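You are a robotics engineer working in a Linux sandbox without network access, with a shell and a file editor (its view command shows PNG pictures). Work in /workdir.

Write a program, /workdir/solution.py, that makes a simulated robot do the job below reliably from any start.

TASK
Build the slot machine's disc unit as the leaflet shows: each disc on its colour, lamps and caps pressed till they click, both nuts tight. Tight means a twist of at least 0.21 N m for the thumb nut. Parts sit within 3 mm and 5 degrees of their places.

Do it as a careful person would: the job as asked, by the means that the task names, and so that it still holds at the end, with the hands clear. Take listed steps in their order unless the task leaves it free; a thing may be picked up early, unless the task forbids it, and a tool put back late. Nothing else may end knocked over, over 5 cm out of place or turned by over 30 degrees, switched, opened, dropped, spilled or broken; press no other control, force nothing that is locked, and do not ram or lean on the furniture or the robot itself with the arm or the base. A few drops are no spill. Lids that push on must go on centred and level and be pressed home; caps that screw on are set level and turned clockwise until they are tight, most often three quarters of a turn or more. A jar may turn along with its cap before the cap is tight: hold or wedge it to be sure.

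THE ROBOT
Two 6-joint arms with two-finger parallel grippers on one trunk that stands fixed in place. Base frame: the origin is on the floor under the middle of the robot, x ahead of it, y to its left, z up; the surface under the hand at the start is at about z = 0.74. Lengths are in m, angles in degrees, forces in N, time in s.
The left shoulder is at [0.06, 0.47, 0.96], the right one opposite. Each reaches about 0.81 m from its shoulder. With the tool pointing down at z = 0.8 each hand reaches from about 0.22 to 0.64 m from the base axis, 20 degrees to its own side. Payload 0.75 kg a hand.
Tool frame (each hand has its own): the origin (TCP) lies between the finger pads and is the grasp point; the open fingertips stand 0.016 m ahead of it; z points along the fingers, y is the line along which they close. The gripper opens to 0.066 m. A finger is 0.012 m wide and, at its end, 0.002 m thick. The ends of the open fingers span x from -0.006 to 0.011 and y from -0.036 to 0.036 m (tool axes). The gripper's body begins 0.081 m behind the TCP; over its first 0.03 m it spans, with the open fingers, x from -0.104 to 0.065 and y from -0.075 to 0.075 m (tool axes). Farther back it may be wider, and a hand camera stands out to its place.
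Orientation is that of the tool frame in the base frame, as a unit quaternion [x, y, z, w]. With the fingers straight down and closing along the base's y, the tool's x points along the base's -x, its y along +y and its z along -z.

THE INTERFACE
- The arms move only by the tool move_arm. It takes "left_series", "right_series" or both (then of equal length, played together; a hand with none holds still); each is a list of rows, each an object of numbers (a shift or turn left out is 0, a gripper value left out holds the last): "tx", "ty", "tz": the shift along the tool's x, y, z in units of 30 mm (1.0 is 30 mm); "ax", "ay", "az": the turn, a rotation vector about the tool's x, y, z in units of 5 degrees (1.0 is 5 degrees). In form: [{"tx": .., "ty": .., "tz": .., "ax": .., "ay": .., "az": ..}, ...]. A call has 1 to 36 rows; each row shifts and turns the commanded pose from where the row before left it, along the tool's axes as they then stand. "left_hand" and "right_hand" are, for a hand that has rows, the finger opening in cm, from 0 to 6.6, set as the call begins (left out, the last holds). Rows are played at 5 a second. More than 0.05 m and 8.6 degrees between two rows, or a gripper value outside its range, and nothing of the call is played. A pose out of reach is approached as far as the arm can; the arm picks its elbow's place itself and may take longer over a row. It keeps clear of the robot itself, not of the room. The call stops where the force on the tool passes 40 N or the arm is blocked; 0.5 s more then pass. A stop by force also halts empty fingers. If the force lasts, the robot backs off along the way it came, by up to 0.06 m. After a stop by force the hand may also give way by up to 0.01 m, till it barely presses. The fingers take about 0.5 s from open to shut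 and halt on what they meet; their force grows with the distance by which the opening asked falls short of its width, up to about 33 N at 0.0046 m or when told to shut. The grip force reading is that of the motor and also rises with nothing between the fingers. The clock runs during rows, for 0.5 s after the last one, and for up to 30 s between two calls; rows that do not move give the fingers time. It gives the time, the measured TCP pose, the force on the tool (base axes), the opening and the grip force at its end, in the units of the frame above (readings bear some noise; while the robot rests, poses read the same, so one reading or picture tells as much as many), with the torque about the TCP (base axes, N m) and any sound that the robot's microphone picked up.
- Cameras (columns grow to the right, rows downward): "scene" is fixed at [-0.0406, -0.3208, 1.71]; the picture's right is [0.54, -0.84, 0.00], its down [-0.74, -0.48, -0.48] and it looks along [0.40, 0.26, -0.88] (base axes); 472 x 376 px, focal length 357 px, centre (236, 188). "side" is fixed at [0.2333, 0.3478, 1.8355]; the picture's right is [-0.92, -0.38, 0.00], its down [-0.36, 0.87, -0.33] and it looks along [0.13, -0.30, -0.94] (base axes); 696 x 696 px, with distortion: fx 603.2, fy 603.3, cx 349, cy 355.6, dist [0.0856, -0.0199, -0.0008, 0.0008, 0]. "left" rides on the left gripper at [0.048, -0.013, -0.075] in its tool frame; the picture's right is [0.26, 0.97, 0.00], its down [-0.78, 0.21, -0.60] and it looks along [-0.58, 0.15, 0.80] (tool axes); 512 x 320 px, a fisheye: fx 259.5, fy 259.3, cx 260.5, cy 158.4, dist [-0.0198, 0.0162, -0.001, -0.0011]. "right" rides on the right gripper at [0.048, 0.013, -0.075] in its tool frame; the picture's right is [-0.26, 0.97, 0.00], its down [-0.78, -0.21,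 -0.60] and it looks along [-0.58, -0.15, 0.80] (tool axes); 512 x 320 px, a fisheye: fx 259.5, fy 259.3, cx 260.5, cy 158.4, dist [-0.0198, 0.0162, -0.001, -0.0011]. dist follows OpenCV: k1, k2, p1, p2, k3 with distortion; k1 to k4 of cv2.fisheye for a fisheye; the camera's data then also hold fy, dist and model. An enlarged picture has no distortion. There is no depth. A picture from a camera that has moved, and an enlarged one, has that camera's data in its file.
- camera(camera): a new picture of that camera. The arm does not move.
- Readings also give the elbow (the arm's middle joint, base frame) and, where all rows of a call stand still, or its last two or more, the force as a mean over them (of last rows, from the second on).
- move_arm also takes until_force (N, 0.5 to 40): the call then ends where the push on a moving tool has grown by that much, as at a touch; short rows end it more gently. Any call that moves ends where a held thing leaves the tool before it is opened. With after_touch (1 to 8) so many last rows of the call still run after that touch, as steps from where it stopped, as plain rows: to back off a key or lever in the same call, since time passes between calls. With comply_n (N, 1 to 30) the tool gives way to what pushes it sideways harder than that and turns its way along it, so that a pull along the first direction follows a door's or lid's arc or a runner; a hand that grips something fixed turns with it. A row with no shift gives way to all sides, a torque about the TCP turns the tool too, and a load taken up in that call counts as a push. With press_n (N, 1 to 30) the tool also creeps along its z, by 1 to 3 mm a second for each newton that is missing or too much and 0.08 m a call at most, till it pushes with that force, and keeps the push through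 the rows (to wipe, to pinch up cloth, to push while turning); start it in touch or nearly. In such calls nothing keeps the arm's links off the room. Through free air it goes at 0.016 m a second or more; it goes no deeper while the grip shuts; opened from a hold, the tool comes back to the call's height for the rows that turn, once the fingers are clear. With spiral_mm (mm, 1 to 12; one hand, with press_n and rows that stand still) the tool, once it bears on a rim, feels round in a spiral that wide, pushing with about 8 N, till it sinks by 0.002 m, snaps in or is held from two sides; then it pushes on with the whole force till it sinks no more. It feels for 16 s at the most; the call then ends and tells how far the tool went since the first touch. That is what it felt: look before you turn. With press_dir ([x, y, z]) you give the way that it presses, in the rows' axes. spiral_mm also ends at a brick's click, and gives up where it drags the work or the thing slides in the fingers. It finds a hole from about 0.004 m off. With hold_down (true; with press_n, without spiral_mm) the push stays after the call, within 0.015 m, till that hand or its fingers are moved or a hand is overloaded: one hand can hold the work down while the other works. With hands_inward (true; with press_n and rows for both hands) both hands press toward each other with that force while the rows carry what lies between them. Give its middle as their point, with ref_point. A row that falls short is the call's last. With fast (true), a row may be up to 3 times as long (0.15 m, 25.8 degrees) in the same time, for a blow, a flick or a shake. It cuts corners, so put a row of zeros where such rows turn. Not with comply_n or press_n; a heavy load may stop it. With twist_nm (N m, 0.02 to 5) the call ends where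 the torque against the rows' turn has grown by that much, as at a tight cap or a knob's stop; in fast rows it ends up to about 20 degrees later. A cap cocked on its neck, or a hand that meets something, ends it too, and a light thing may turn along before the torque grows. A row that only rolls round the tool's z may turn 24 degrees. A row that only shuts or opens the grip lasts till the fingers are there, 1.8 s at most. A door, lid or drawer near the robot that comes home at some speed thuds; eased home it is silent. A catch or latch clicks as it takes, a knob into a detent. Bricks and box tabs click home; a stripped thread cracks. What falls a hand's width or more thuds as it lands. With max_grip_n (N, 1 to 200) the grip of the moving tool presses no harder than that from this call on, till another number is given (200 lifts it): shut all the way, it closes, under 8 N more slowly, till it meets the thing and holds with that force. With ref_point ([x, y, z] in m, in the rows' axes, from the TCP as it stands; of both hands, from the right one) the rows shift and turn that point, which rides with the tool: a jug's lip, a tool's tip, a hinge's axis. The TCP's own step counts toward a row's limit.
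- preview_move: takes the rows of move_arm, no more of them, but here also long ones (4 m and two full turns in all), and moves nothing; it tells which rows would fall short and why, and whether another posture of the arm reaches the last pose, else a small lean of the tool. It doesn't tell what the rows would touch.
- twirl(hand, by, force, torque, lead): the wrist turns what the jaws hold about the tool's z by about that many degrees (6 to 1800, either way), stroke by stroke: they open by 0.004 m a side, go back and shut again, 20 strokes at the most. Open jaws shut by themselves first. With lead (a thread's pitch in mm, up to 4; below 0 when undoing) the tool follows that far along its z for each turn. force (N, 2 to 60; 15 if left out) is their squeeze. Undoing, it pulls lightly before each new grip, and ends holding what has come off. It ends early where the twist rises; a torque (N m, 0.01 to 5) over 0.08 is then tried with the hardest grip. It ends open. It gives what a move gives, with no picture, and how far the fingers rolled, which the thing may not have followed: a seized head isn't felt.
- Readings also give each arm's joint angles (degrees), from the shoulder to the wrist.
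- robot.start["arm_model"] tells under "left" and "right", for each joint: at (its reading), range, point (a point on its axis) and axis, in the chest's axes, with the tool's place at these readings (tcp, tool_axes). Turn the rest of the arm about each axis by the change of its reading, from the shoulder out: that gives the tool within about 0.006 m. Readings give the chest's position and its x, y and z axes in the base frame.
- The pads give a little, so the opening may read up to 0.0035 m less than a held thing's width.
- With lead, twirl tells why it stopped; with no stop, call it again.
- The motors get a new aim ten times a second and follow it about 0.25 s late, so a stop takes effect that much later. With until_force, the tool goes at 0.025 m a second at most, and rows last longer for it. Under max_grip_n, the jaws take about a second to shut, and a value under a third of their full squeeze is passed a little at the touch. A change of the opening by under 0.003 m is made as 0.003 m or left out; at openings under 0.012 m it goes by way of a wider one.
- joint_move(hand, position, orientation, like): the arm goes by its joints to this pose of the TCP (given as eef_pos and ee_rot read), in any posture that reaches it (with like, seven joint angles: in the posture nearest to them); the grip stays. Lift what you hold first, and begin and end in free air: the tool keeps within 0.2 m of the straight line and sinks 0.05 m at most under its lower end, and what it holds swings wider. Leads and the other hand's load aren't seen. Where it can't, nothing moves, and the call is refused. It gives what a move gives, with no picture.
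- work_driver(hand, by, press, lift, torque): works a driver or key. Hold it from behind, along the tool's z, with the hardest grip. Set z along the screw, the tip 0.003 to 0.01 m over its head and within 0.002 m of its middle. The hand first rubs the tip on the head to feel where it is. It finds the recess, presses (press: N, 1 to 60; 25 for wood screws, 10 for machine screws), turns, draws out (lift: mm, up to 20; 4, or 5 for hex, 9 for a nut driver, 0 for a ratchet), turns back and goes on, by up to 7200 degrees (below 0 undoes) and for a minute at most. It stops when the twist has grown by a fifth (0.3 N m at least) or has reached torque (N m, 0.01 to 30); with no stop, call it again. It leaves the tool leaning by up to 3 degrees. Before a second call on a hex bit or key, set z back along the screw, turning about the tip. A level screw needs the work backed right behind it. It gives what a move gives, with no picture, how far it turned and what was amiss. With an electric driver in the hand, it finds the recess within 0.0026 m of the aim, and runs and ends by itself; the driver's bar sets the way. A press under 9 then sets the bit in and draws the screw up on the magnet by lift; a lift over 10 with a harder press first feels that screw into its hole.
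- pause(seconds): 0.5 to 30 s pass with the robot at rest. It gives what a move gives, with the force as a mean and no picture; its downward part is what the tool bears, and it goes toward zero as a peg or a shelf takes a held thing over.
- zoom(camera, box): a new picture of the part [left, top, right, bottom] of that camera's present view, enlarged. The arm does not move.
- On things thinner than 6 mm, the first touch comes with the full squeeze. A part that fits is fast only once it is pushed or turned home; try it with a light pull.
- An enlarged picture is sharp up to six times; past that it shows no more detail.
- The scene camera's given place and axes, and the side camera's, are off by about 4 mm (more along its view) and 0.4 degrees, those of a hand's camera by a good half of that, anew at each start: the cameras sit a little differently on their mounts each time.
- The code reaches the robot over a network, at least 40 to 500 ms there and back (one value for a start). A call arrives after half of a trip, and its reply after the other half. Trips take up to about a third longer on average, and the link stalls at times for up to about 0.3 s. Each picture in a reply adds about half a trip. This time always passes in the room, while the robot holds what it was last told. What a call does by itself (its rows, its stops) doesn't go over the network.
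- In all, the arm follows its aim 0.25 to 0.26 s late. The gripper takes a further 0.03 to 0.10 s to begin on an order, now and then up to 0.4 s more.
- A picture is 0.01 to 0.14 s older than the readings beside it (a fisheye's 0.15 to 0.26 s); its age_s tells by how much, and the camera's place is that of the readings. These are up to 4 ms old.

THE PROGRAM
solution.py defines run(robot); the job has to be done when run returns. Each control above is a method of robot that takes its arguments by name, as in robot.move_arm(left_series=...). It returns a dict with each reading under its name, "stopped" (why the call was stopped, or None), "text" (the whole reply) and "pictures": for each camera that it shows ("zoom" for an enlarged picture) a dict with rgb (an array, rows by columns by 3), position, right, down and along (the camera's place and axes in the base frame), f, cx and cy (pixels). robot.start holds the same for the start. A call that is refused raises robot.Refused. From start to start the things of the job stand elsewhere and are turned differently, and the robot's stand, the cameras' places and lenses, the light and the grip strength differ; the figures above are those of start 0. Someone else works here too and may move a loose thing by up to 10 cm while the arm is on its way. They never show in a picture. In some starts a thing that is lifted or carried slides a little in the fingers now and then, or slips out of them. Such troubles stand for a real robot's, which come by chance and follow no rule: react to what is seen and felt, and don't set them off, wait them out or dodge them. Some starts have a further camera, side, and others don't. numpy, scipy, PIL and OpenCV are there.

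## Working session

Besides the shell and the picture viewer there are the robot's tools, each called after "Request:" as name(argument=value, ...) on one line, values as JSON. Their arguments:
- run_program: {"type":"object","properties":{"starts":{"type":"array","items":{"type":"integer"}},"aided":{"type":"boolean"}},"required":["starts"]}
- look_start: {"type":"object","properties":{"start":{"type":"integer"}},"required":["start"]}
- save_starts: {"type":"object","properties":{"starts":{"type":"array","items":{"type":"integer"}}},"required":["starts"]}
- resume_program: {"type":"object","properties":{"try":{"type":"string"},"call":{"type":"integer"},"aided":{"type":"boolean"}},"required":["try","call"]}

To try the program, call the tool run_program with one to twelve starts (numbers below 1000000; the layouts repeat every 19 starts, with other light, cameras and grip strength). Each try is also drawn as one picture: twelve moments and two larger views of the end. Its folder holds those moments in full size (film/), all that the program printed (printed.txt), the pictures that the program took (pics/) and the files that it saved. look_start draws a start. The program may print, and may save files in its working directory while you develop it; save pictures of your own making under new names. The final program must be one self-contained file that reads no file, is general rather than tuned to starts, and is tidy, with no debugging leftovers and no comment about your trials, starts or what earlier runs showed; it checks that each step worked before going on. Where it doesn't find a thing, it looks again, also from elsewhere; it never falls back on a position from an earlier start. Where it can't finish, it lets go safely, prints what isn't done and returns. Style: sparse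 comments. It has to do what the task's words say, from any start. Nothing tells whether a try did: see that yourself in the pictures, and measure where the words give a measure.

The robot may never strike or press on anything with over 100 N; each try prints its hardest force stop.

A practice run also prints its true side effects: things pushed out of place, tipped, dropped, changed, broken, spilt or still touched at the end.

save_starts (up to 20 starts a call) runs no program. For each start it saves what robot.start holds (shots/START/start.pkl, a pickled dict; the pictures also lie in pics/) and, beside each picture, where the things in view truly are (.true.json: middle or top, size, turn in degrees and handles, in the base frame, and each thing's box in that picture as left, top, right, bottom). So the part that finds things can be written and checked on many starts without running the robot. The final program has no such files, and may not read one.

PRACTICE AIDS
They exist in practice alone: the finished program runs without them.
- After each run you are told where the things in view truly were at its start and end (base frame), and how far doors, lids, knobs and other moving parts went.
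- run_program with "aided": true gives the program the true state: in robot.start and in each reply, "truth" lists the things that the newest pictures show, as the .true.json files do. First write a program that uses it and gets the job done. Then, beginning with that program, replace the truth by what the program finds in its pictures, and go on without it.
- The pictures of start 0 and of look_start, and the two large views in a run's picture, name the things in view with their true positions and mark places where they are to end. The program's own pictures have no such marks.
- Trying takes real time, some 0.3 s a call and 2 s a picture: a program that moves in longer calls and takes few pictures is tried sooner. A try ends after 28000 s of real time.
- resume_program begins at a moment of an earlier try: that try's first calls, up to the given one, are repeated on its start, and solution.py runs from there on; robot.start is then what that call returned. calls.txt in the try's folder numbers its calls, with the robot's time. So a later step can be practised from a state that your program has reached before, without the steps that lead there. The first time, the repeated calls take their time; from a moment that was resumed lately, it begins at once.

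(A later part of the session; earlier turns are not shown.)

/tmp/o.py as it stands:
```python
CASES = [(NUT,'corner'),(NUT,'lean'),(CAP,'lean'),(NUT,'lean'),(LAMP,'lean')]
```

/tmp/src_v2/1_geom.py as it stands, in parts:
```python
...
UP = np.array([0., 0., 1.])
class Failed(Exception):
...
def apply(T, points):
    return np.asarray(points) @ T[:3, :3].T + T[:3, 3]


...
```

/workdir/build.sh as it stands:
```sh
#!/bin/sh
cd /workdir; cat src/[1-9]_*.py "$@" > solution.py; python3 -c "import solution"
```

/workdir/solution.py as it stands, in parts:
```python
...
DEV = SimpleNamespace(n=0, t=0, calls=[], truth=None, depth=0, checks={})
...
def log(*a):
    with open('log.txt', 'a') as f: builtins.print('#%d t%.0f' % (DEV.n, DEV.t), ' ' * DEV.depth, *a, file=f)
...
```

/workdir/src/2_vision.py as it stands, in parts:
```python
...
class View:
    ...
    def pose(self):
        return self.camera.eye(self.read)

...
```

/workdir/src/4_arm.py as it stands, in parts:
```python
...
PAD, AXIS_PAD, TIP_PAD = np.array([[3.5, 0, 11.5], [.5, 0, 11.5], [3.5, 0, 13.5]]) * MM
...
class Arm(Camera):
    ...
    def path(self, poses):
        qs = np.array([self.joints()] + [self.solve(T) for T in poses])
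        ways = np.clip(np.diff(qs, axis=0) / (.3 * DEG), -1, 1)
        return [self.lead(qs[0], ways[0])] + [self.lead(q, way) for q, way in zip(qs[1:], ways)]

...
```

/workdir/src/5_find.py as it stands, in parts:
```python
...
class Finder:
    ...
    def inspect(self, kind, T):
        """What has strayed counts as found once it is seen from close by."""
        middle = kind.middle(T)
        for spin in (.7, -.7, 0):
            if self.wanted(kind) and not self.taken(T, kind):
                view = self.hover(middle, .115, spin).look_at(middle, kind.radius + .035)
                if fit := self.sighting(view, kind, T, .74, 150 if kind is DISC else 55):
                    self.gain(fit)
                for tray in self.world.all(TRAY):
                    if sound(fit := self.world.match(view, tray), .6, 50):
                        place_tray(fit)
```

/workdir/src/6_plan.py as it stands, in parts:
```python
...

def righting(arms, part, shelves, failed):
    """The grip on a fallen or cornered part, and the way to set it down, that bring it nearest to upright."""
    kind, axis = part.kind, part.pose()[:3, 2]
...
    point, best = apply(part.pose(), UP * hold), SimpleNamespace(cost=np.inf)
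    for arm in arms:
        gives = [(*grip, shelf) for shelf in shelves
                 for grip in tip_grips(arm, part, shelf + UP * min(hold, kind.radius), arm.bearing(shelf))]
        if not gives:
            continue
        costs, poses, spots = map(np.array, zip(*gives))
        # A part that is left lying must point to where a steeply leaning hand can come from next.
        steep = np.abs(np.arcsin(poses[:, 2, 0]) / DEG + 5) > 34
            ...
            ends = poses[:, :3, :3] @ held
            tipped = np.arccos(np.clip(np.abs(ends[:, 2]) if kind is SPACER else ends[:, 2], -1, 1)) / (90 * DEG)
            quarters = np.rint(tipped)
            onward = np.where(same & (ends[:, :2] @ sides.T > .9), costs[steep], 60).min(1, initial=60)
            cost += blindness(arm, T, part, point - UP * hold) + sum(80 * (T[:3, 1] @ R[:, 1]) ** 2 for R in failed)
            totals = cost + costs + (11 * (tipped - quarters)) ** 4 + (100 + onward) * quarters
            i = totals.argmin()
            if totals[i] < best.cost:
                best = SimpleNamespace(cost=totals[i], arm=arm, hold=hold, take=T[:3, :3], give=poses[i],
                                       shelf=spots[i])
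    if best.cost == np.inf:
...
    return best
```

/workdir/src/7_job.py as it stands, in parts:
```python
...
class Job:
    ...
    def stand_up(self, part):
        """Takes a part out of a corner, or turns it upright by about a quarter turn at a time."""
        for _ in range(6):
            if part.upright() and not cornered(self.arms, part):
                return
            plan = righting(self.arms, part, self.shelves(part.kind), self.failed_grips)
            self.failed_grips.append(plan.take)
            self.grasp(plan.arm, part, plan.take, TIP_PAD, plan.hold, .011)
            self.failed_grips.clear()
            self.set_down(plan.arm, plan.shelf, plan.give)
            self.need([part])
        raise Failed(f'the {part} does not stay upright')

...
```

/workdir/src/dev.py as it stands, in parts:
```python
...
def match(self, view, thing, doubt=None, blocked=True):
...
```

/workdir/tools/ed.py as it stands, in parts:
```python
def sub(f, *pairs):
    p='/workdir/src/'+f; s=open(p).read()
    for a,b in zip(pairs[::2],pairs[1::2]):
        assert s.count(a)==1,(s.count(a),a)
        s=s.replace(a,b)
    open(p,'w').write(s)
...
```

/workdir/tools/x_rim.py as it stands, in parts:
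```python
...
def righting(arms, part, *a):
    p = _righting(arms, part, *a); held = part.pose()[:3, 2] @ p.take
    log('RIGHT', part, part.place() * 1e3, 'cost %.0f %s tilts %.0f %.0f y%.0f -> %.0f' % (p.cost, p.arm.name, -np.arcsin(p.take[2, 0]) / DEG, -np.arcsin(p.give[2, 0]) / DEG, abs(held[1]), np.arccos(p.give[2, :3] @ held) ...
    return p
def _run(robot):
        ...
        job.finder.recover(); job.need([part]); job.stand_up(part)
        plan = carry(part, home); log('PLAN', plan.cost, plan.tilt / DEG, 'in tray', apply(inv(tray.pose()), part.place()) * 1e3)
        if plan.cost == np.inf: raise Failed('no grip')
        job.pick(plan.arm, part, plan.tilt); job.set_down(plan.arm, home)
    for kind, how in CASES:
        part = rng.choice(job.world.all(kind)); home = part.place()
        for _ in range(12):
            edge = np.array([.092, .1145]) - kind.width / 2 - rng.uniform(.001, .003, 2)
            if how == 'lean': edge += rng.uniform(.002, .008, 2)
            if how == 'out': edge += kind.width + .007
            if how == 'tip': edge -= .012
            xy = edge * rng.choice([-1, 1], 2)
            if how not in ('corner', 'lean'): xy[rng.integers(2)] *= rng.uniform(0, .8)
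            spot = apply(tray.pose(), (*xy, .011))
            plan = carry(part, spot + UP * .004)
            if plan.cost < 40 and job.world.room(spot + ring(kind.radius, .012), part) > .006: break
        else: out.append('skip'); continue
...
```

Request:
run_program(starts=[1008,1023,1009,1031], aided=true)

```text
start 1008: the program ran to its end; ended at 508 s after 355 calls; force stops 0; side effects: none; picture: runs/047_start1008/film.png
truly, at the start (base frame, m): disc chassis middle [0.459, 0.101, 0.781], turned -85.0 degrees; fruit disc middle [0.387, 0.534, 0.755], turned -45.0 degrees; fruit disc middle [0.452, 0.385, 0.755], turned -171.0 degrees; fruit disc middle [0.669, 0.403, 0.755], turned 39.0 degrees; window bar middle [0.295, 0.173, 0.757], turned -77.0 degrees; spacer middle [0.515, -0.178, 0.758], turned -95.0 degrees; spacer middle [0.506, -0.281, 0.758], turned -95.0 degrees; lamp middle [0.614, -0.186, 0.753], turned -95.0 degrees; hub cap middle [0.564, -0.182, 0.752], turned -95.0 degrees; lamp middle [0.61, -0.237, 0.753], turned -95.0 degrees; hub cap middle [0.56, -0.234, 0.752], turned -95.0 degrees; lamp middle [0.606, -0.289, 0.753], turned -95.0 degrees; hub cap middle [0.556, -0.285, 0.752], turned -95.0 degrees; thumb nut middle [0.465, -0.174, 0.751], turned -95.0 degrees; thumb nut middle [0.456, -0.278, 0.751], turned -95.0 degrees; wooden rest middle [0.295, 0.173, 0.747], turned -77.0 degrees
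truly, at the end (base frame, m): disc chassis middle [0.459, 0.101, 0.781], turned -85.0 degrees; fruit disc middle [0.387, 0.534, 0.755], turned -45.0 degrees; fruit disc middle [0.452, 0.385, 0.755], turned -171.0 degrees; fruit disc middle [0.669, 0.403, 0.755], turned 39.0 degrees; window bar middle [0.295, 0.173, 0.757], turned -77.0 degrees; spacer middle [0.514, -0.178, 0.758], turned -94.0 degrees; spacer middle [0.506, -0.281, 0.758], turned -94.0 degrees; lamp middle [0.614, -0.185, 0.753], turned -94.0 degrees; hub cap middle [0.428, -0.303, 0.752], turned -118.0 degrees; lamp middle [0.61, -0.237, 0.753], turned -94.0 degrees; hub cap middle [0.56, -0.233, 0.752], turned -94.0 degrees; lamp middle [0.605, -0.288, 0.753], turned -171.0 degrees; hub cap middle [0.556, -0.285, 0.752], turned -94.0 degrees; thumb nut middle [0.466, -0.174, 0.751], turned 10.0 degrees; thumb nut middle [0.455, -0.277, 0.751], turned 173.0 degrees; wooden rest middle [0.295, 0.173, 0.747], turned -77.0 degrees
nut/corner:ok51 nut/lean:ok45 cap/lean:FAIL9 nut/lean:ok45 lamp/lean:ok33

start 1023: the program ran to its end; ended at 593 s after 347 calls; force stops 0; side effects: none; picture: runs/047_start1023/film.png
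truly, at the start (base frame, m): disc chassis middle [0.465, 0.082, 0.781], turned -90.0 degrees; fruit disc middle [0.346, 0.513, 0.755], turned -114.0 degrees; fruit disc middle [0.383, 0.371, 0.755], turned -37.0 degrees; fruit disc middle [0.602, 0.443, 0.755], turned 76.0 degrees; window bar middle [0.315, 0.078, 0.757], turned -92.0 degrees; spacer middle [0.41, -0.214, 0.758], turned -109.0 degrees; spacer middle [0.377, -0.313, 0.758], turned -109.0 degrees; lamp middle [0.505, -0.246, 0.753], turned -109.0 degrees; hub cap middle [0.457, -0.23, 0.752], turned -109.0 degrees; lamp middle [0.488, -0.295, 0.753], turned -109.0 degrees; hub cap middle [0.441, -0.28, 0.752], turned -109.0 degrees; lamp middle [0.472, -0.345, 0.753], turned -109.0 degrees; hub cap middle [0.424, -0.329, 0.752], turned -109.0 degrees; thumb nut middle [0.363, -0.198, 0.751], turned -109.0 degrees; thumb nut middle [0.33, -0.297, 0.751], turned -109.0 degrees; wooden rest middle [0.315, 0.078, 0.747], turned -92.0 degrees
truly, at the end (base frame, m): disc chassis middle [0.465, 0.082, 0.781], turned -90.0 degrees; fruit disc middle [0.346, 0.513, 0.755], turned -114.0 degrees; fruit disc middle [0.383, 0.371, 0.755], turned -37.0 degrees; fruit disc middle [0.602, 0.443, 0.755], turned 76.0 degrees; window bar middle [0.315, 0.078, 0.757], turned -92.0 degrees; spacer middle [0.41, -0.215, 0.758], turned -109.0 degrees; spacer middle [0.377, -0.313, 0.758], turned -109.0 degrees; lamp middle [0.342, -0.166, 0.751], turned -25.0 degrees; hub cap middle [0.457, -0.23, 0.752], turned -108.0 degrees; lamp middle [0.488, -0.296, 0.753], turned -109.0 degrees; hub cap middle [0.441, -0.28, 0.752], turned -109.0 degrees; lamp middle [0.472, -0.345, 0.753], turned -109.0 degrees; hub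 cap middle [0.424, -0.329, 0.752], turned -109.0 degrees; thumb nut middle [0.364, -0.2, 0.751], turned -103.0 degrees; thumb nut middle [0.328, -0.298, 0.751], turned 11.0 degrees; parts tray middle [0.417, -0.272, 0.746], turned -109.0 degrees
nut/corner:ok45 nut/lean:ok48 cap/lean:ok25 nut/lean:ok73 lamp/lean:FAIL8

start 1009: the program ran to its end; ended at 462 s after 344 calls; force stops 0; side effects: none; picture: runs/047_start1009/film.png
truly, at the start (base frame, m): disc chassis middle [0.461, 0.061, 0.781], turned -97.0 degrees; fruit disc middle [0.323, 0.527, 0.755], turned 84.0 degrees; fruit disc middle [0.285, 0.358, 0.755], turned -8.0 degrees; fruit disc middle [0.533, 0.414, 0.755], turned 68.0 degrees; window bar middle [0.257, 0.019, 0.757], turned -75.0 degrees; spacer middle [0.476, -0.301, 0.758], turned -53.0 degrees; spacer middle [0.538, -0.384, 0.758], turned -53.0 degrees; lamp middle [0.556, -0.241, 0.753], turned -53.0 degrees; hub cap middle [0.516, -0.271, 0.752], turned -53.0 degrees; lamp middle [0.587, -0.283, 0.753], turned -53.0 degrees; hub cap middle [0.547, -0.313, 0.752], turned -53.0 degrees; lamp middle [0.618, -0.324, 0.753], turned -53.0 degrees; hub cap middle [0.578, -0.354, 0.752], turned -53.0 degrees; thumb nut middle [0.436, -0.331, 0.751], turned -53.0 degrees; thumb nut middle [0.498, -0.414, 0.751], turned -53.0 degrees; wooden rest middle [0.257, 0.019, 0.747], turned -75.0 degrees
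truly, at the end (base frame, m): disc chassis middle [0.461, 0.061, 0.781], turned -97.0 degrees; fruit disc middle [0.323, 0.527, 0.755], turned 84.0 degrees; fruit disc middle [0.285, 0.358, 0.755], turned -8.0 degrees; fruit disc middle [0.533, 0.414, 0.755], turned 68.0 degrees; window bar middle [0.257, 0.019, 0.757], turned -75.0 degrees; spacer middle [0.475, -0.301, 0.758], turned -53.0 degrees; spacer middle [0.537, -0.384, 0.758], turned -53.0 degrees; lamp middle [0.554, -0.241, 0.753], turned -53.0 degrees; hub cap middle [0.515, -0.271, 0.752], turned -53.0 degrees; lamp middle [0.586, -0.283, 0.753], turned -52.0 degrees; hub cap middle [0.547, -0.312, 0.752], turned -44.0 degrees; lamp middle [0.617, -0.324, 0.753], turned -53.0 degrees; hub cap middle [0.577, -0.354, 0.752], turned -53.0 degrees; thumb nut middle [0.435, -0.331, 0.751], turned -178.0 degrees; thumb nut middle [0.5, -0.414, 0.751], turned -8.0 degrees; parts tray middle [0.526, -0.328, 0.746], turned -53.0 degrees
nut/corner:ok45 nut/lean:ok46 cap/lean:ok25 nut/lean:ok45 lamp/lean:ok25

start 1031: the program ran to its end; ended at 624 s after 441 calls; force stops 0; side effects: none; picture: runs/047_start1031/film.png
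truly, at the start (base frame, m): disc chassis middle [0.414, 0.052, 0.781], turned -100.0 degrees; fruit disc middle [0.36, 0.477, 0.755], turned -115.0 degrees; fruit disc middle [0.459, 0.383, 0.755], turned -73.0 degrees; fruit disc middle [0.65, 0.367, 0.755], turned -138.0 degrees; window bar middle [0.258, 0.042, 0.757], turned -107.0 degrees; spacer middle [0.416, -0.246, 0.758], turned -89.0 degrees; spacer middle [0.418, -0.35, 0.758], turned -89.0 degrees; lamp middle [0.516, -0.244, 0.753], turned -89.0 degrees; hub cap middle [0.466, -0.245, 0.752], turned -89.0 degrees; lamp middle [0.517, -0.296, 0.753], turned -89.0 degrees; hub cap middle [0.467, -0.297, 0.752], turned -89.0 degrees; lamp middle [0.518, -0.348, 0.753], turned -89.0 degrees; hub cap middle [0.468, -0.349, 0.752], turned -89.0 degrees; thumb nut middle [0.366, -0.247, 0.751], turned -89.0 degrees; thumb nut middle [0.368, -0.351, 0.751], turned -89.0 degrees; parts tray middle [0.442, -0.298, 0.746], turned -89.0 degrees
truly, at the end (base frame, m): disc chassis middle [0.414, 0.052, 0.781], turned -100.0 degrees; fruit disc middle [0.36, 0.477, 0.755], turned -115.0 degrees; fruit disc middle [0.459, 0.383, 0.755], turned -73.0 degrees; fruit disc middle [0.65, 0.367, 0.755], turned -138.0 degrees; window bar middle [0.258, 0.041, 0.757], turned -107.0 degrees; spacer middle [0.417, -0.246, 0.758], turned -89.0 degrees; spacer middle [0.419, -0.35, 0.758], turned -89.0 degrees; lamp middle [0.524, -0.246, 0.753], turned -85.0 degrees; hub cap middle [0.467, -0.245, 0.752], turned -89.0 degrees; lamp middle [0.518, -0.296, 0.753], turned -89.0 degrees; hub cap middle [0.469, -0.297, 0.752], turned -89.0 degrees; lamp middle [0.519, -0.348, 0.753], turned -164.0 degrees; hub cap middle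 [0.469, -0.349, 0.752], turned -89.0 degrees; thumb nut middle [0.367, -0.247, 0.751], turned -89.0 degrees; thumb nut middle [0.366, -0.351, 0.751], turned -107.0 degrees; parts tray middle [0.443, -0.297, 0.746], turned -89.0 degrees
nut/corner:ok45 nut/lean:ok51 cap/lean:ok26 nut/lean:ok45 lamp/lean:ok124
```

```bash
cd /workdir; awk '/CASE cap lean/{p=1} p' runs/047_start1008/log.txt | head -8 | cut -c1-150; awk '/CASE lamp lean/{p=1} p' runs/047_start1023/log.txt | head -8 | cut -c1-150; for d in runs/047_*; do grep -B1 -E "fit tray" $d/log.txt | grep -v "^--" | cut -c1-120 | tail -6; grep PRINT $d/log.txt | cut -d' ' -f4- | uniq -c; done
```

```text
#228 t299  CASE cap lean [-85.3 107.1]
#231 t302  fit cap 0.96 n157 s0.0 [ 0.1  0.   0.   0.  -0.   0. ] err [ 6.4  1.9 -0.2] z 0.752 tilt 89.9/90
#234 t302  fit cap 0.96 n155 s0.0 [ 0.  0.  0. -0. -0. -0.] err [6.2 2.  0.3] z 0.752 tilt 89.9/90
#236 t311  fit cap 0.91 n143 s0.0 [-0.  0. -0.  0. -0. -0.] err [5.7 1.9 1.1] z 0.752 tilt 89.9/90
#236 t311  fit tray 0.87 n48 s0.7 [-1.  -3.4  0.   0.  -0.   0.2] err [6.3 2.  0. ] z 0.746 tilt 0.0/0
#236 t311  PRINT Trouble: there is no grip on the cap
#237 t318  PRINT Trouble: there is no grip on the cap
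#237 t318  PRINT Trouble: there is no grip on the cap
#339 t571  CASE lamp lean [ 86.9 108. ]
#342 t574  fit lamp 0.99 n98 s0.0 [-0. -0.  0.  0. -0.  0.] err [ 0.6 -0.   0.6] z 0.751 tilt 90.4/91
#343 t574  fit lamp 0.68 n45 s0.1 [ 1.7 -0.8  0.6 -0.4 -0.3 -0. ] err [246.8 544.8  30.4] z 0.751 tilt 42.8/91
#344 t574  fit lamp 0.72 n43 s0.3 [-2.6  4.4 -0.3  0.4 -0.3 -0. ] err [198.8 562.9  23.2] z 0.751 tilt 145.8/91
#346 t583  fit lamp 0.95 n98 s0.0 [-0. -0.  0. -0.  0.  0.] err [0.3 0.1 0.9] z 0.751 tilt 90.3/91
#346 t583  fit tray 0.82 n42 s0.2 [-0.1  0.9 -0.   0.  -0.  -0.2] err [ 1.2 -0.6 -0. ] z 0.746 tilt 0.0/0
#346 t583  PRINT Trouble: there is no grip on the lamp
#347 t592  PRINT Trouble: there is no grip on the lamp
#236 t311  fit cap 0.91 n143 s0.0 [-0.  0. -0.  0. -0. -0.] err [5.7 1.9 1.1] z 0.752 tilt 89.9/90
#236 t311  fit tray 0.87 n48 s0.7 [-1.  -3.4  0.   0.  -0.   0.2] err [6.3 2.  0. ] z 0.746 tilt 0.0/0
#263 t377  fit nut 0.87 n136 s0.0 [ 0.  0.  0.  0. -0. -0.] err [5.7 1.4 1.8] z 0.754 tilt 22.2/21
#263 t377  fit tray 0.82 n47 s0.8 [ 0.5  3.7 -0.   0.   0.  -0. ] err [ 2.6  2.8 -0. ] z 0.746 tilt 0.0/0
#331 t473  fit lamp 0.85 n98 s0.0 [-0. -0. -0.  0. -0.  0.] err [5.  1.1 0.2] z 0.761 tilt 0.2/0
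#331 t473  fit tray 1.00 n40 s0.4 [ 1.1 -0.5  0.   0.   0.  -0. ] err [6.8 3.1 0. ] z 0.746 tilt 0.0/0
     10 PRINT Trouble: there is no grip on the cap
#217 t288  fit cap 0.96 n110 s0.0 [ 0.  0. -0.  0. -0.  0.] err [-3.7 -3.8 -0.7] z 0.760 tilt 0.1/0
#217 t288  fit tray 0.83 n30 s0.3 [ 0.1  1.3 -0.   0.   0.  -0.1] err [-2.5 -4.8 -0. ] z 0.746 tilt 0.0/0
#260 t346  fit nut 1.00 n139 s0.1 [ 0.2  0.1 -0.4  0.1 -0.4  0. ] err [-2.7 -3.8 -0.4] z 0.753 tilt 12.5/11
#260 t346  fit tray 0.85 n46 s0.3 [ 1.1  0.8 -0.   0.  -0.  -0.2] err [-2.7 -3.7 -0. ] z 0.746 tilt 0.0/0
#323 t431  fit lamp 1.00 n129 s0.0 [ 0.  0.  0.  0. -0.  0.] err [-3.  -3.9 -0.5] z 0.761 tilt 0.2/0
#323 t431  fit tray 0.97 n32 s0.2 [-0.7  0.1 -0.   0.   0.   0. ] err [-1.3 -4.3 -0. ] z 0.746 tilt 0.0/0
#253 t421  fit nut 0.96 n134 s0.0 [ 0.   0.  -0.   0.1 -0.1  0. ] err [ 1.1 -0.9 -0.4] z 0.753 tilt 16.3/16
#253 t421  fit tray 0.88 n45 s1.0 [ 1.3  4.6 -0.1  0.  -0.   0.1] err [-2.   1.1 -0.1] z 0.746 tilt 0.0/0
#281 t476  fit nut 1.00 n136 s0.5 [ 0.2  0.6 -0.5  2.3 -0.8  0. ] err [ 0.3 -0.5 -0.6] z 0.753 tilt 17.4/19
#281 t476  fit tray 0.87 n40 s1.0 [-1.5 -4.7  0.1 -0.   0.  -0. ] err [ 2.1 -0.8  0.1] z 0.746 tilt 0.0/0
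#346 t583  fit lamp 0.95 n98 s0.0 [-0. -0.  0. -0.  0.  0.] err [0.3 0.1 0.9] z 0.751 tilt 90.3/91
#346 t583  fit tray 0.82 n42 s0.2 [-0.1  0.9 -0.   0.  -0.  -0.2] err [ 1.2 -0.6 -0. ] z 0.746 tilt 0.0/0
      1 PRINT Trouble: the nut is not where it was
     10 PRINT Trouble: there is no grip on the lamp
#326 t445  fit lamp 0.99 n155 s0.0 [-0. -0. -0. -0.  0.  0.] err [ 2.5  0.1 -0.4] z 0.753 tilt 158.4/158
#326 t445  fit tray 0.86 n49 s0.1 [ 0.2 -0.4 -0.   0.  -0.   0.1] err [ 4.5 -0.5 -0. ] z 0.746 tilt 0.0/0
#365 t504  fit lamp 0.85 n132 s0.0 [-0. -0. -0. -0. -0. -0.] err [2.8 2.8 0.1] z 0.747 tilt 90.5/91
#365 t504  fit tray nothing 0
#408 t572  fit lamp 1.00 n108 s0.1 [-0.1  0.1  0.2  0.2  0.2 -0. ] err [3.1 1.9 0.1] z 0.769 tilt 0.5/0
#408 t572  fit tray nothing 0
```

```bash
cd /workdir && python3 - <<'E'
import sys; sys.path.insert(0,'tools')
from ed import *
sub('5_find.py','''match(view, tray), .6, 50)''','''match(view, tray))''')
sub('6_plan.py','''def righting(arms, part, shelves, failed):''','''def righting(arms, part, shelves, failed, rise=0):''',
'''apply(part.pose(), UP * hold), SimpleNamespace''','''apply(part.pose(), UP * hold) + UP * rise, SimpleNamespace''',
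'''                best = SimpleNamespace(cost=totals[i], arm=arm, hold=hold, take=T[:3, :3], give=poses[i],
                                       shelf=spots[i])
    if best.cost == np.inf:
        raise Failed(f'there is no grip on the {part}')
    return best
''','''                best = SimpleNamespace(cost=totals[i], arm=arm, hold=hold, pad=TIP_PAD - T[2, :3] * rise,
                                       take=T[:3, :3], give=poses[i], shelf=spots[i])
    if best.cost < np.inf:
        return best
    if rise:
        raise Failed(f'there is no grip on the {part}')
    return righting(arms, part, shelves, failed, .005)
''')
sub('7_job.py','''plan.take, TIP_PAD, plan.hold''','''plan.take, plan.pad, plan.hold''')
E
sed -i "s/log('RIGHT', part,/log('RIGHT', part, 'pad', p.pad * 1e3,/" tools/x_rim.py
echo "CASES = [(CAP,'lean'),(LAMP,'lean'),(CAP,'corner'),(LAMP,'lean'),(CAP,'lean'),(SPACER,'lean')]" > /tmp/o.py
sed -i "s/edge += rng.uniform(.002, .008, 2)/edge += rng.uniform(.002, .006, 2)/" tools/x_rim.py
./build.sh src/dev.py tools/x_rim.py /tmp/o.py
```

```text
(no output)
```

Request:
run_program(starts=[1008,1023,1024,1030], aided=true)

```text
start 1008: the program ran to its end; ended at 698 s after 488 calls; force stops 0; side effects: none; picture: runs/048_start1008/film.png
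truly, at the start (base frame, m): disc chassis middle [0.459, 0.101, 0.781], turned -85.0 degrees; fruit disc middle [0.387, 0.534, 0.755], turned -45.0 degrees; fruit disc middle [0.452, 0.385, 0.755], turned -171.0 degrees; fruit disc middle [0.669, 0.403, 0.755], turned 39.0 degrees; window bar middle [0.295, 0.173, 0.757], turned -77.0 degrees; spacer middle [0.515, -0.178, 0.758], turned -95.0 degrees; spacer middle [0.506, -0.281, 0.758], turned -95.0 degrees; lamp middle [0.614, -0.186, 0.753], turned -95.0 degrees; hub cap middle [0.564, -0.182, 0.752], turned -95.0 degrees; lamp middle [0.61, -0.237, 0.753], turned -95.0 degrees; hub cap middle [0.56, -0.234, 0.752], turned -95.0 degrees; lamp middle [0.606, -0.289, 0.753], turned -95.0 degrees; hub cap middle [0.556, -0.285, 0.752], turned -95.0 degrees; thumb nut middle [0.465, -0.174, 0.751], turned -95.0 degrees; thumb nut middle [0.456, -0.278, 0.751], turned -95.0 degrees; wooden rest middle [0.295, 0.173, 0.747], turned -77.0 degrees
truly, at the end (base frame, m): disc chassis middle [0.459, 0.101, 0.781], turned -85.0 degrees; fruit disc middle [0.387, 0.534, 0.755], turned -45.0 degrees; fruit disc middle [0.452, 0.385, 0.755], turned -171.0 degrees; fruit disc middle [0.669, 0.403, 0.755], turned 39.0 degrees; window bar middle [0.295, 0.173, 0.757], turned -77.0 degrees; spacer middle [0.515, -0.176, 0.758], turned -93.0 degrees; spacer middle [0.507, -0.281, 0.758], turned -94.0 degrees; lamp middle [0.612, -0.186, 0.753], turned -94.0 degrees; hub cap middle [0.566, -0.182, 0.752], turned -64.0 degrees; lamp middle [0.609, -0.237, 0.753], turned -136.0 degrees; hub cap middle [0.562, -0.233, 0.752], turned -101.0 degrees; lamp middle [0.607, -0.289, 0.753], turned -94.0 degrees; hub cap middle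 [0.558, -0.286, 0.752], turned -141.0 degrees; thumb nut middle [0.465, -0.174, 0.751], turned -94.0 degrees; thumb nut middle [0.457, -0.277, 0.751], turned -94.0 degrees; wooden rest middle [0.295, 0.173, 0.747], turned -77.0 degrees
cap/lean:ok61 lamp/lean:ok87 cap/corner:ok53 lamp/lean:ok31 cap/lean:ok29 spacer/lean:ok28

start 1023: the program ran to its end; ended at 892 s after 499 calls; force stops 0; side effects: none; picture: runs/048_start1023/film.png
truly, at the start (base frame, m): disc chassis middle [0.465, 0.082, 0.781], turned -90.0 degrees; fruit disc middle [0.346, 0.513, 0.755], turned -114.0 degrees; fruit disc middle [0.383, 0.371, 0.755], turned -37.0 degrees; fruit disc middle [0.602, 0.443, 0.755], turned 76.0 degrees; window bar middle [0.315, 0.078, 0.757], turned -92.0 degrees; spacer middle [0.41, -0.214, 0.758], turned -109.0 degrees; spacer middle [0.377, -0.313, 0.758], turned -109.0 degrees; lamp middle [0.505, -0.246, 0.753], turned -109.0 degrees; hub cap middle [0.457, -0.23, 0.752], turned -109.0 degrees; lamp middle [0.488, -0.295, 0.753], turned -109.0 degrees; hub cap middle [0.441, -0.28, 0.752], turned -109.0 degrees; lamp middle [0.472, -0.345, 0.753], turned -109.0 degrees; hub cap middle [0.424, -0.329, 0.752], turned -109.0 degrees; thumb nut middle [0.363, -0.198, 0.751], turned -109.0 degrees; thumb nut middle [0.33, -0.297, 0.751], turned -109.0 degrees; wooden rest middle [0.315, 0.078, 0.747], turned -92.0 degrees
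truly, at the end (base frame, m): disc chassis middle [0.465, 0.082, 0.781], turned -90.0 degrees; fruit disc middle [0.346, 0.513, 0.755], turned -114.0 degrees; fruit disc middle [0.383, 0.371, 0.755], turned -37.0 degrees; fruit disc middle [0.602, 0.443, 0.755], turned 76.0 degrees; window bar middle [0.315, 0.079, 0.757], turned -92.0 degrees; spacer middle [0.413, -0.214, 0.758], turned -108.0 degrees; spacer middle [0.377, -0.313, 0.758], turned -118.0 degrees; lamp middle [0.505, -0.245, 0.753], turned -69.0 degrees; hub cap middle [0.46, -0.23, 0.752], turned -34.0 degrees; lamp middle [0.491, -0.294, 0.753], turned -108.0 degrees; hub cap middle [0.444, -0.279, 0.752], turned -108.0 degrees; lamp middle [0.474, -0.344, 0.753], turned -107.0 degrees; hub cap middle [0.425, -0.33, 0.752], turned -108.0 degrees; thumb nut middle [0.365, -0.199, 0.751], turned -108.0 degrees; thumb nut middle [0.392, -0.268, 0.751], turned -110.0 degrees; parts tray middle [0.421, -0.271, 0.746], turned -108.0 degrees
cap/lean:ok27 lamp/lean:ok25 cap/corner:ok45 lamp/lean:ok115 cap/lean:ok30 spacer/lean:ok82

start 1024: the program ran to its end; ended at 903 s after 568 calls; force stops 0; side effects: none; picture: runs/048_start1024/film.png
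truly, at the start (base frame, m): disc chassis middle [0.424, 0.022, 0.781], turned -100.0 degrees; fruit disc middle [0.37, 0.465, 0.755], turned 151.0 degrees; fruit disc middle [0.34, 0.318, 0.755], turned 108.0 degrees; fruit disc middle [0.529, 0.387, 0.755], turned 113.0 degrees; window bar middle [0.243, 0.04, 0.757], turned -90.0 degrees; spacer middle [0.349, -0.272, 0.758], turned -102.0 degrees; spacer middle [0.327, -0.374, 0.758], turned -102.0 degrees; lamp middle [0.447, -0.293, 0.753], turned -102.0 degrees; hub cap middle [0.398, -0.283, 0.752], turned -102.0 degrees; lamp middle [0.436, -0.344, 0.753], turned -102.0 degrees; hub cap middle [0.387, -0.333, 0.752], turned -102.0 degrees; lamp middle [0.425, -0.395, 0.753], turned -102.0 degrees; hub cap middle [0.376, -0.384, 0.752], turned -102.0 degrees; thumb nut middle [0.3, -0.262, 0.751], turned -102.0 degrees; thumb nut middle [0.278, -0.363, 0.751], turned -102.0 degrees; parts tray middle [0.363, -0.328, 0.746], turned -102.0 degrees
truly, at the end (base frame, m): disc chassis middle [0.424, 0.022, 0.781], turned -100.0 degrees; fruit disc middle [0.37, 0.465, 0.755], turned 151.0 degrees; fruit disc middle [0.34, 0.318, 0.755], turned 108.0 degrees; fruit disc middle [0.529, 0.387, 0.755], turned 113.0 degrees; window bar middle [0.244, 0.043, 0.757], turned -90.0 degrees; spacer middle [0.351, -0.272, 0.758], turned 72.0 degrees; spacer middle [0.33, -0.373, 0.758], turned -102.0 degrees; lamp middle [0.448, -0.291, 0.753], turned -64.0 degrees; hub cap middle [0.401, -0.282, 0.752], turned -153.0 degrees; lamp middle [0.439, -0.342, 0.753], turned -102.0 degrees; hub cap middle [0.39, -0.332, 0.752], turned -102.0 degrees; lamp middle [0.428, -0.393, 0.753], turned -102.0 degrees; hub cap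 middle [0.377, -0.384, 0.752], turned -147.0 degrees; thumb nut middle [0.302, -0.261, 0.751], turned -102.0 degrees; thumb nut middle [0.281, -0.362, 0.751], turned -102.0 degrees; parts tray middle [0.365, -0.327, 0.746], turned -102.0 degrees
cap/lean:ok71 lamp/lean:ok52 cap/corner:ok46 lamp/lean:ok81 cap/lean:ok78 spacer/lean:ok72

start 1030: the program ran to its end; ended at 524 s after 399 calls; force stops 0; side effects: none; picture: runs/048_start1030/film.png
truly, at the start (base frame, m): disc chassis middle [0.495, -0.019, 0.781], turned -96.0 degrees; fruit disc middle [0.425, 0.4, 0.755], turned -100.0 degrees; fruit disc middle [0.373, 0.257, 0.755], turned -66.0 degrees; fruit disc middle [0.616, 0.385, 0.755], turned -153.0 degrees; window bar middle [0.3, -0.04, 0.757], turned -101.0 degrees; spacer middle [0.406, -0.341, 0.758], turned -107.0 degrees; spacer middle [0.375, -0.441, 0.758], turned -107.0 degrees; lamp middle [0.501, -0.371, 0.753], turned -107.0 degrees; hub cap middle [0.453, -0.356, 0.752], turned -107.0 degrees; lamp middle [0.486, -0.421, 0.753], turned -107.0 degrees; hub cap middle [0.438, -0.406, 0.752], turned -107.0 degrees; lamp middle [0.47, -0.471, 0.753], turned -107.0 degrees; hub cap middle [0.422, -0.456, 0.752], turned -107.0 degrees; thumb nut middle [0.358, -0.326, 0.751], turned -107.0 degrees; thumb nut middle [0.327, -0.426, 0.751], turned -107.0 degrees; wooden rest middle [0.3, -0.04, 0.747], turned -101.0 degrees
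truly, at the end (base frame, m): disc chassis middle [0.495, -0.019, 0.781], turned -96.0 degrees; fruit disc middle [0.425, 0.4, 0.755], turned -100.0 degrees; fruit disc middle [0.373, 0.257, 0.755], turned -66.0 degrees; fruit disc middle [0.616, 0.385, 0.755], turned -153.0 degrees; window bar middle [0.3, -0.039, 0.757], turned -101.0 degrees; spacer middle [0.408, -0.34, 0.758], turned -108.0 degrees; spacer middle [0.374, -0.441, 0.758], turned -107.0 degrees; lamp middle [0.503, -0.371, 0.753], turned -176.0 degrees; hub cap middle [0.457, -0.355, 0.752], turned -47.0 degrees; lamp middle [0.488, -0.42, 0.753], turned -108.0 degrees; hub cap middle [0.439, -0.406, 0.752], turned 60.0 degrees; lamp middle [0.47, -0.471, 0.753], turned -108.0 degrees; hub cap middle [0.425, -0.454, 0.752], turned -108.0 degrees; thumb nut middle [0.36, -0.325, 0.751], turned -108.0 degrees; thumb nut middle [0.329, -0.424, 0.751], turned -108.0 degrees; parts tray middle [0.416, -0.397, 0.746], turned -108.0 degrees
cap/lean:ok25 lamp/lean:ok26 cap/corner:ok45 lamp/lean:ok45 cap/lean:ok58 spacer/lean:ok26
```

```bash
cd /workdir; for d in runs/048_*; do echo == $d; grep RIGHT $d/log.txt | grep -v "pad \[ 3.5  0.  13.5\]" | cut -c1-170; grep PRINT $d/log.txt | cut -c1-100; done; ./build.sh; awk 'length>120' solution.py; python3 -m pyflakes solution.py 2>&1 | head; diff /tmp/final_v2.py solution.py; wc -l solution.py
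```

```text
== runs/048_start1008
== runs/048_start1023
#240 t399  RIGHT lamp pad [ 1.4  0.  18. ] [ 289.2 -320.6  752.4] cost 27 right tilts -25 55 y0 -> 10 [310. -73. 760.] err [-1.1 -1.4  1.4] z 0.751 tilt 90.0/90
#240 t399  RIGHT lamp pad [ 1.4  0.  18. ] [ 289.2 -320.6  752.4] cost 27 right tilts -25 55 y0 -> 10 [310. -73. 760.] err [-1.1 -1.4  1.4] z 0.751 tilt 90.0/90
#260 t449  RIGHT lamp pad [ 3.5  0.  18.5] [ 292.3 -321.8  752.4] cost 111 right tilts 0 0 y1 -> 90 [ 505.3 -245.9  743.7] err [-0.5 -1.4  1.3] z 0.751 tilt 90.2/90
#260 t449  RIGHT lamp pad [ 3.5  0.  18.5] [ 292.3 -321.8  752.4] cost 111 right tilts 0 0 y1 -> 90 [ 505.3 -245.9  743.7] err [-0.5 -1.4  1.3] z 0.751 tilt 90.2/90
#251 t432  PRINT Trouble: the fingers missed the lamp
== runs/048_start1024
#172 t258  RIGHT lamp pad [ 0.3  0.  17.3] [ 447.3 -429.9  752. ] cost 20 right tilts -40 45 y0 -> 5 [ 444.7 -294.4  744.2] err [-2.5 -1.4  0.9] z 0.751 tilt 90.2/90
#172 t258  RIGHT lamp pad [ 0.3  0.  17.3] [ 447.3 -429.9  752. ] cost 20 right tilts -40 45 y0 -> 5 [ 444.7 -294.4  744.2] err [-2.5 -1.4  0.9] z 0.751 tilt 90.2/90
== runs/048_start1030
#308 t393  RIGHT cap pad [ 0.6  0.  17.6] [ 333.9 -284.5  751.6] cost 16 right tilts -35 50 y0 -> 5 [289.7 -78.3 760. ] err [-5.3  0.5 -0.4] z 0.752 tilt 90.0/90
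#308 t393  RIGHT cap pad [ 0.6  0.  17.6] [ 333.9 -284.5  751.6] cost 16 right tilts -35 50 y0 -> 5 [289.7 -78.3 760. ] err [-5.3  0.5 -0.4] z 0.752 tilt 90.0/90
python3.13: No module named pyflakes
236a237,243
> def tray_shape():
>     shape = Shape().rect(0, 0, 12, 93, 115.5).rect(0, 0, 0, 94, 116.5)
>     for x, y in ((-95, -117.5), (92, 114.5)):
>         shape.box((x, -117.5, 0), (x + 3, 117.5, 12)).box((-95, y, 0), (95, y + 3, 12))
>     return shape
> 
> 
290a298
> TRAY = Kind('tray', tray_shape(), 1, TABLE_Z, radius=150, height=12, rim=12, size=60)
300a309
> OBLONG = CHASSIS, BAR, TRAY
907c916
<         return abs(self['grip_width'] + .0015 - self.load.across(self.pose())) < .0035
---
>         return abs(self['grip_width'] + .0018 - self.load.across(self.pose())) < .0025
935a945,946
>     if name == 'tray':
>         return (saturation > .12) & (np.abs(hue - 188) < 25)
952c963
<     oblong = kind in (CHASSIS, BAR)
---
>     oblong = kind in OBLONG
957c968
<     for yaw in np.arange(0, {CHASSIS: 360, BAR: 180}.get(kind, 1), 2) * DEG:
---
>     for yaw in np.arange(0, {CHASSIS: 360, BAR: 180, TRAY: 180}.get(kind, 1), 2) * DEG:
967c978
<     if not oblong:
---
>     if kind not in (CHASSIS, BAR):
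974c985
<         if score[at] < {CHASSIS: .25, BAR: .45, DISC: .4}.get(kind, .55):
---
>         if score[at] < {CHASSIS: .25, BAR: .45, TRAY: .4, DISC: .4}.get(kind, .55):
979a991,996
> def place_tray(fit):
>     """Its edges are too soft to learn the arm's errors from."""
>     T = fit.view.pose() @ fit.M
>     fit.thing.reset(pose(rz(heading(T[:, 0])), (*T[:2, 3], TABLE_Z)), sigmas((5, 5, 1), (.1, .1, 1.5)))
> 
> 
987c1004
<                         for kind in (CHASSIS, BAR, DISC, LAMP, CAP, SPACER, NUT) for i in range(kind.count)]
---
>                         for kind in (*OBLONG, DISC, LAMP, CAP, SPACER, NUT) for i in range(kind.count)]
995c1012
<             if thing.kind not in (CHASSIS, BAR):
---
>             if thing.kind not in OBLONG:
999c1016,1019
<         self.world.accept(fit)
---
>         if fit.thing.kind is TRAY:
>             place_tray(fit)
>         else:
>             self.world.accept(fit)
1069,1071c1089,1092
<         return any(thing.distance(kind.middle(T)[None]) < min(.7 * kind.radius, .4 * kind.height)
<                    for thing in self.world.things
<                    if thing.kind not in (BAR, REST) and not (thing.parent and kind is CHASSIS))
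---
>         return kind is not TRAY and any(
>             thing.distance(kind.middle(T)[None]) < min(.7 * kind.radius, .4 * kind.height)
>             for thing in self.world.things
>             if thing.kind not in (BAR, REST, TRAY) and not (thing.parent and kind is CHASSIS))
1077c1098
<             kind in (CHASSIS, BAR) or share_coloured(view, face, thing.colour or kind.name) >= .4)
---
>             kind in OBLONG or share_coloured(view, face, thing.colour or kind.name) >= .4)
1080c1101
<         oblong = thing.kind in (CHASSIS, BAR)
---
>         oblong = thing.kind in OBLONG
1115a1137,1139
>                 for tray in self.world.all(TRAY):
>                     if sound(fit := self.world.match(view, tray)):
>                         place_tray(fit)
1121c1145
< HAND_OVER = 16
---
> HAND_OVER, OVER_RIM = 16, .0125
1138c1162,1165
<     """How near the opened hand comes to anything; by its own readings, too, it must clear the stand's ledge."""
---
>     """How near the opened hand comes to anything, and the closing fingertips to the tray's rim.
> 
>     The hand must also clear the stand's ledge by its own readings.
>     """
1140a1168
>     tips = apply(T, [*product((-.0014, .0083), np.linspace(-.5, .5, 17) * opening, [.016])])
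1142c1170,1171
<               STAND.distance(as_read[as_read[:, 2] > STAND_Z - .015]))
---
>               STAND.distance(as_read[as_read[:, 2] > STAND_Z - .015]),
>               *[tray.distance(tips) for tray in arm.world.all(TRAY)])
1164a1194,1197
> def cornered(arms, part):
>     return all(best_yaw(arm, part, part.place(), tilt)[0] == np.inf for tilt, arm in product(TILTS, arms))
> 
> 
1210,1211c1243,1244
< def righting(arms, part, shelves, failed):
<     """The grip on a fallen part, and the way to set it down, that bring it nearest to upright."""
---
> def righting(arms, part, shelves, failed, rise=0):
>     """The grip on a fallen or cornered part, and the way to set it down, that bring it nearest to upright."""
1213,1214c1246,1247
<     hold = kind.hold if kind is DISC else kind.height / 2
<     point, best = apply(part.pose(), UP * hold), SimpleNamespace(cost=np.inf)
---
>     hold = kind.hold if kind is DISC else max(kind.height / 2, OVER_RIM * (axis[2] > .7))
>     point, best = apply(part.pose(), UP * hold) + UP * rise, SimpleNamespace(cost=np.inf)
1236,1240c1269,1275
<                 best = SimpleNamespace(cost=totals[i], arm=arm, hold=hold, take=T[:3, :3], give=poses[i],
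<                                        shelf=spots[i])
<     if best.cost == np.inf:
<         raise Failed(f'there is no grip on the fallen {part}')
<     return best
---
>                 best = SimpleNamespace(cost=totals[i], arm=arm, hold=hold, pad=TIP_PAD - T[2, :3] * rise,
>                                        take=T[:3, :3], give=poses[i], shelf=spots[i])
>     if best.cost < np.inf:
>         return best
>     if rise:
>         raise Failed(f'there is no grip on the {part}')
>     return righting(arms, part, shelves, failed, .005)
1280c1315
<         for _ in range(7):
---
>         for _ in range(10):
1457c1492
<         """Turns a fallen part upright, by about a quarter turn at a time."""
---
>         """Takes a part out of a corner, or turns it upright by about a quarter turn at a time."""
1459c1494
<             if part.upright():
---
>             if part.upright() and not cornered(self.arms, part):
1463c1498
<             self.grasp(plan.arm, part, plan.take, TIP_PAD, plan.hold, .011)
---
>             self.grasp(plan.arm, part, plan.take, plan.pad, plan.hold, .011)
1500d1534
<         arm.grip(0, force, 3)
1501a1536,1537
>         if arm.holds():
>             arm.grip(0, force, 3)
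1926 solution.py
```

```bash
cd /workdir && ./build.sh && cp solution.py /tmp/final_v3.py; grep -c "DEV\|log(" solution.py
```

```text
0
```

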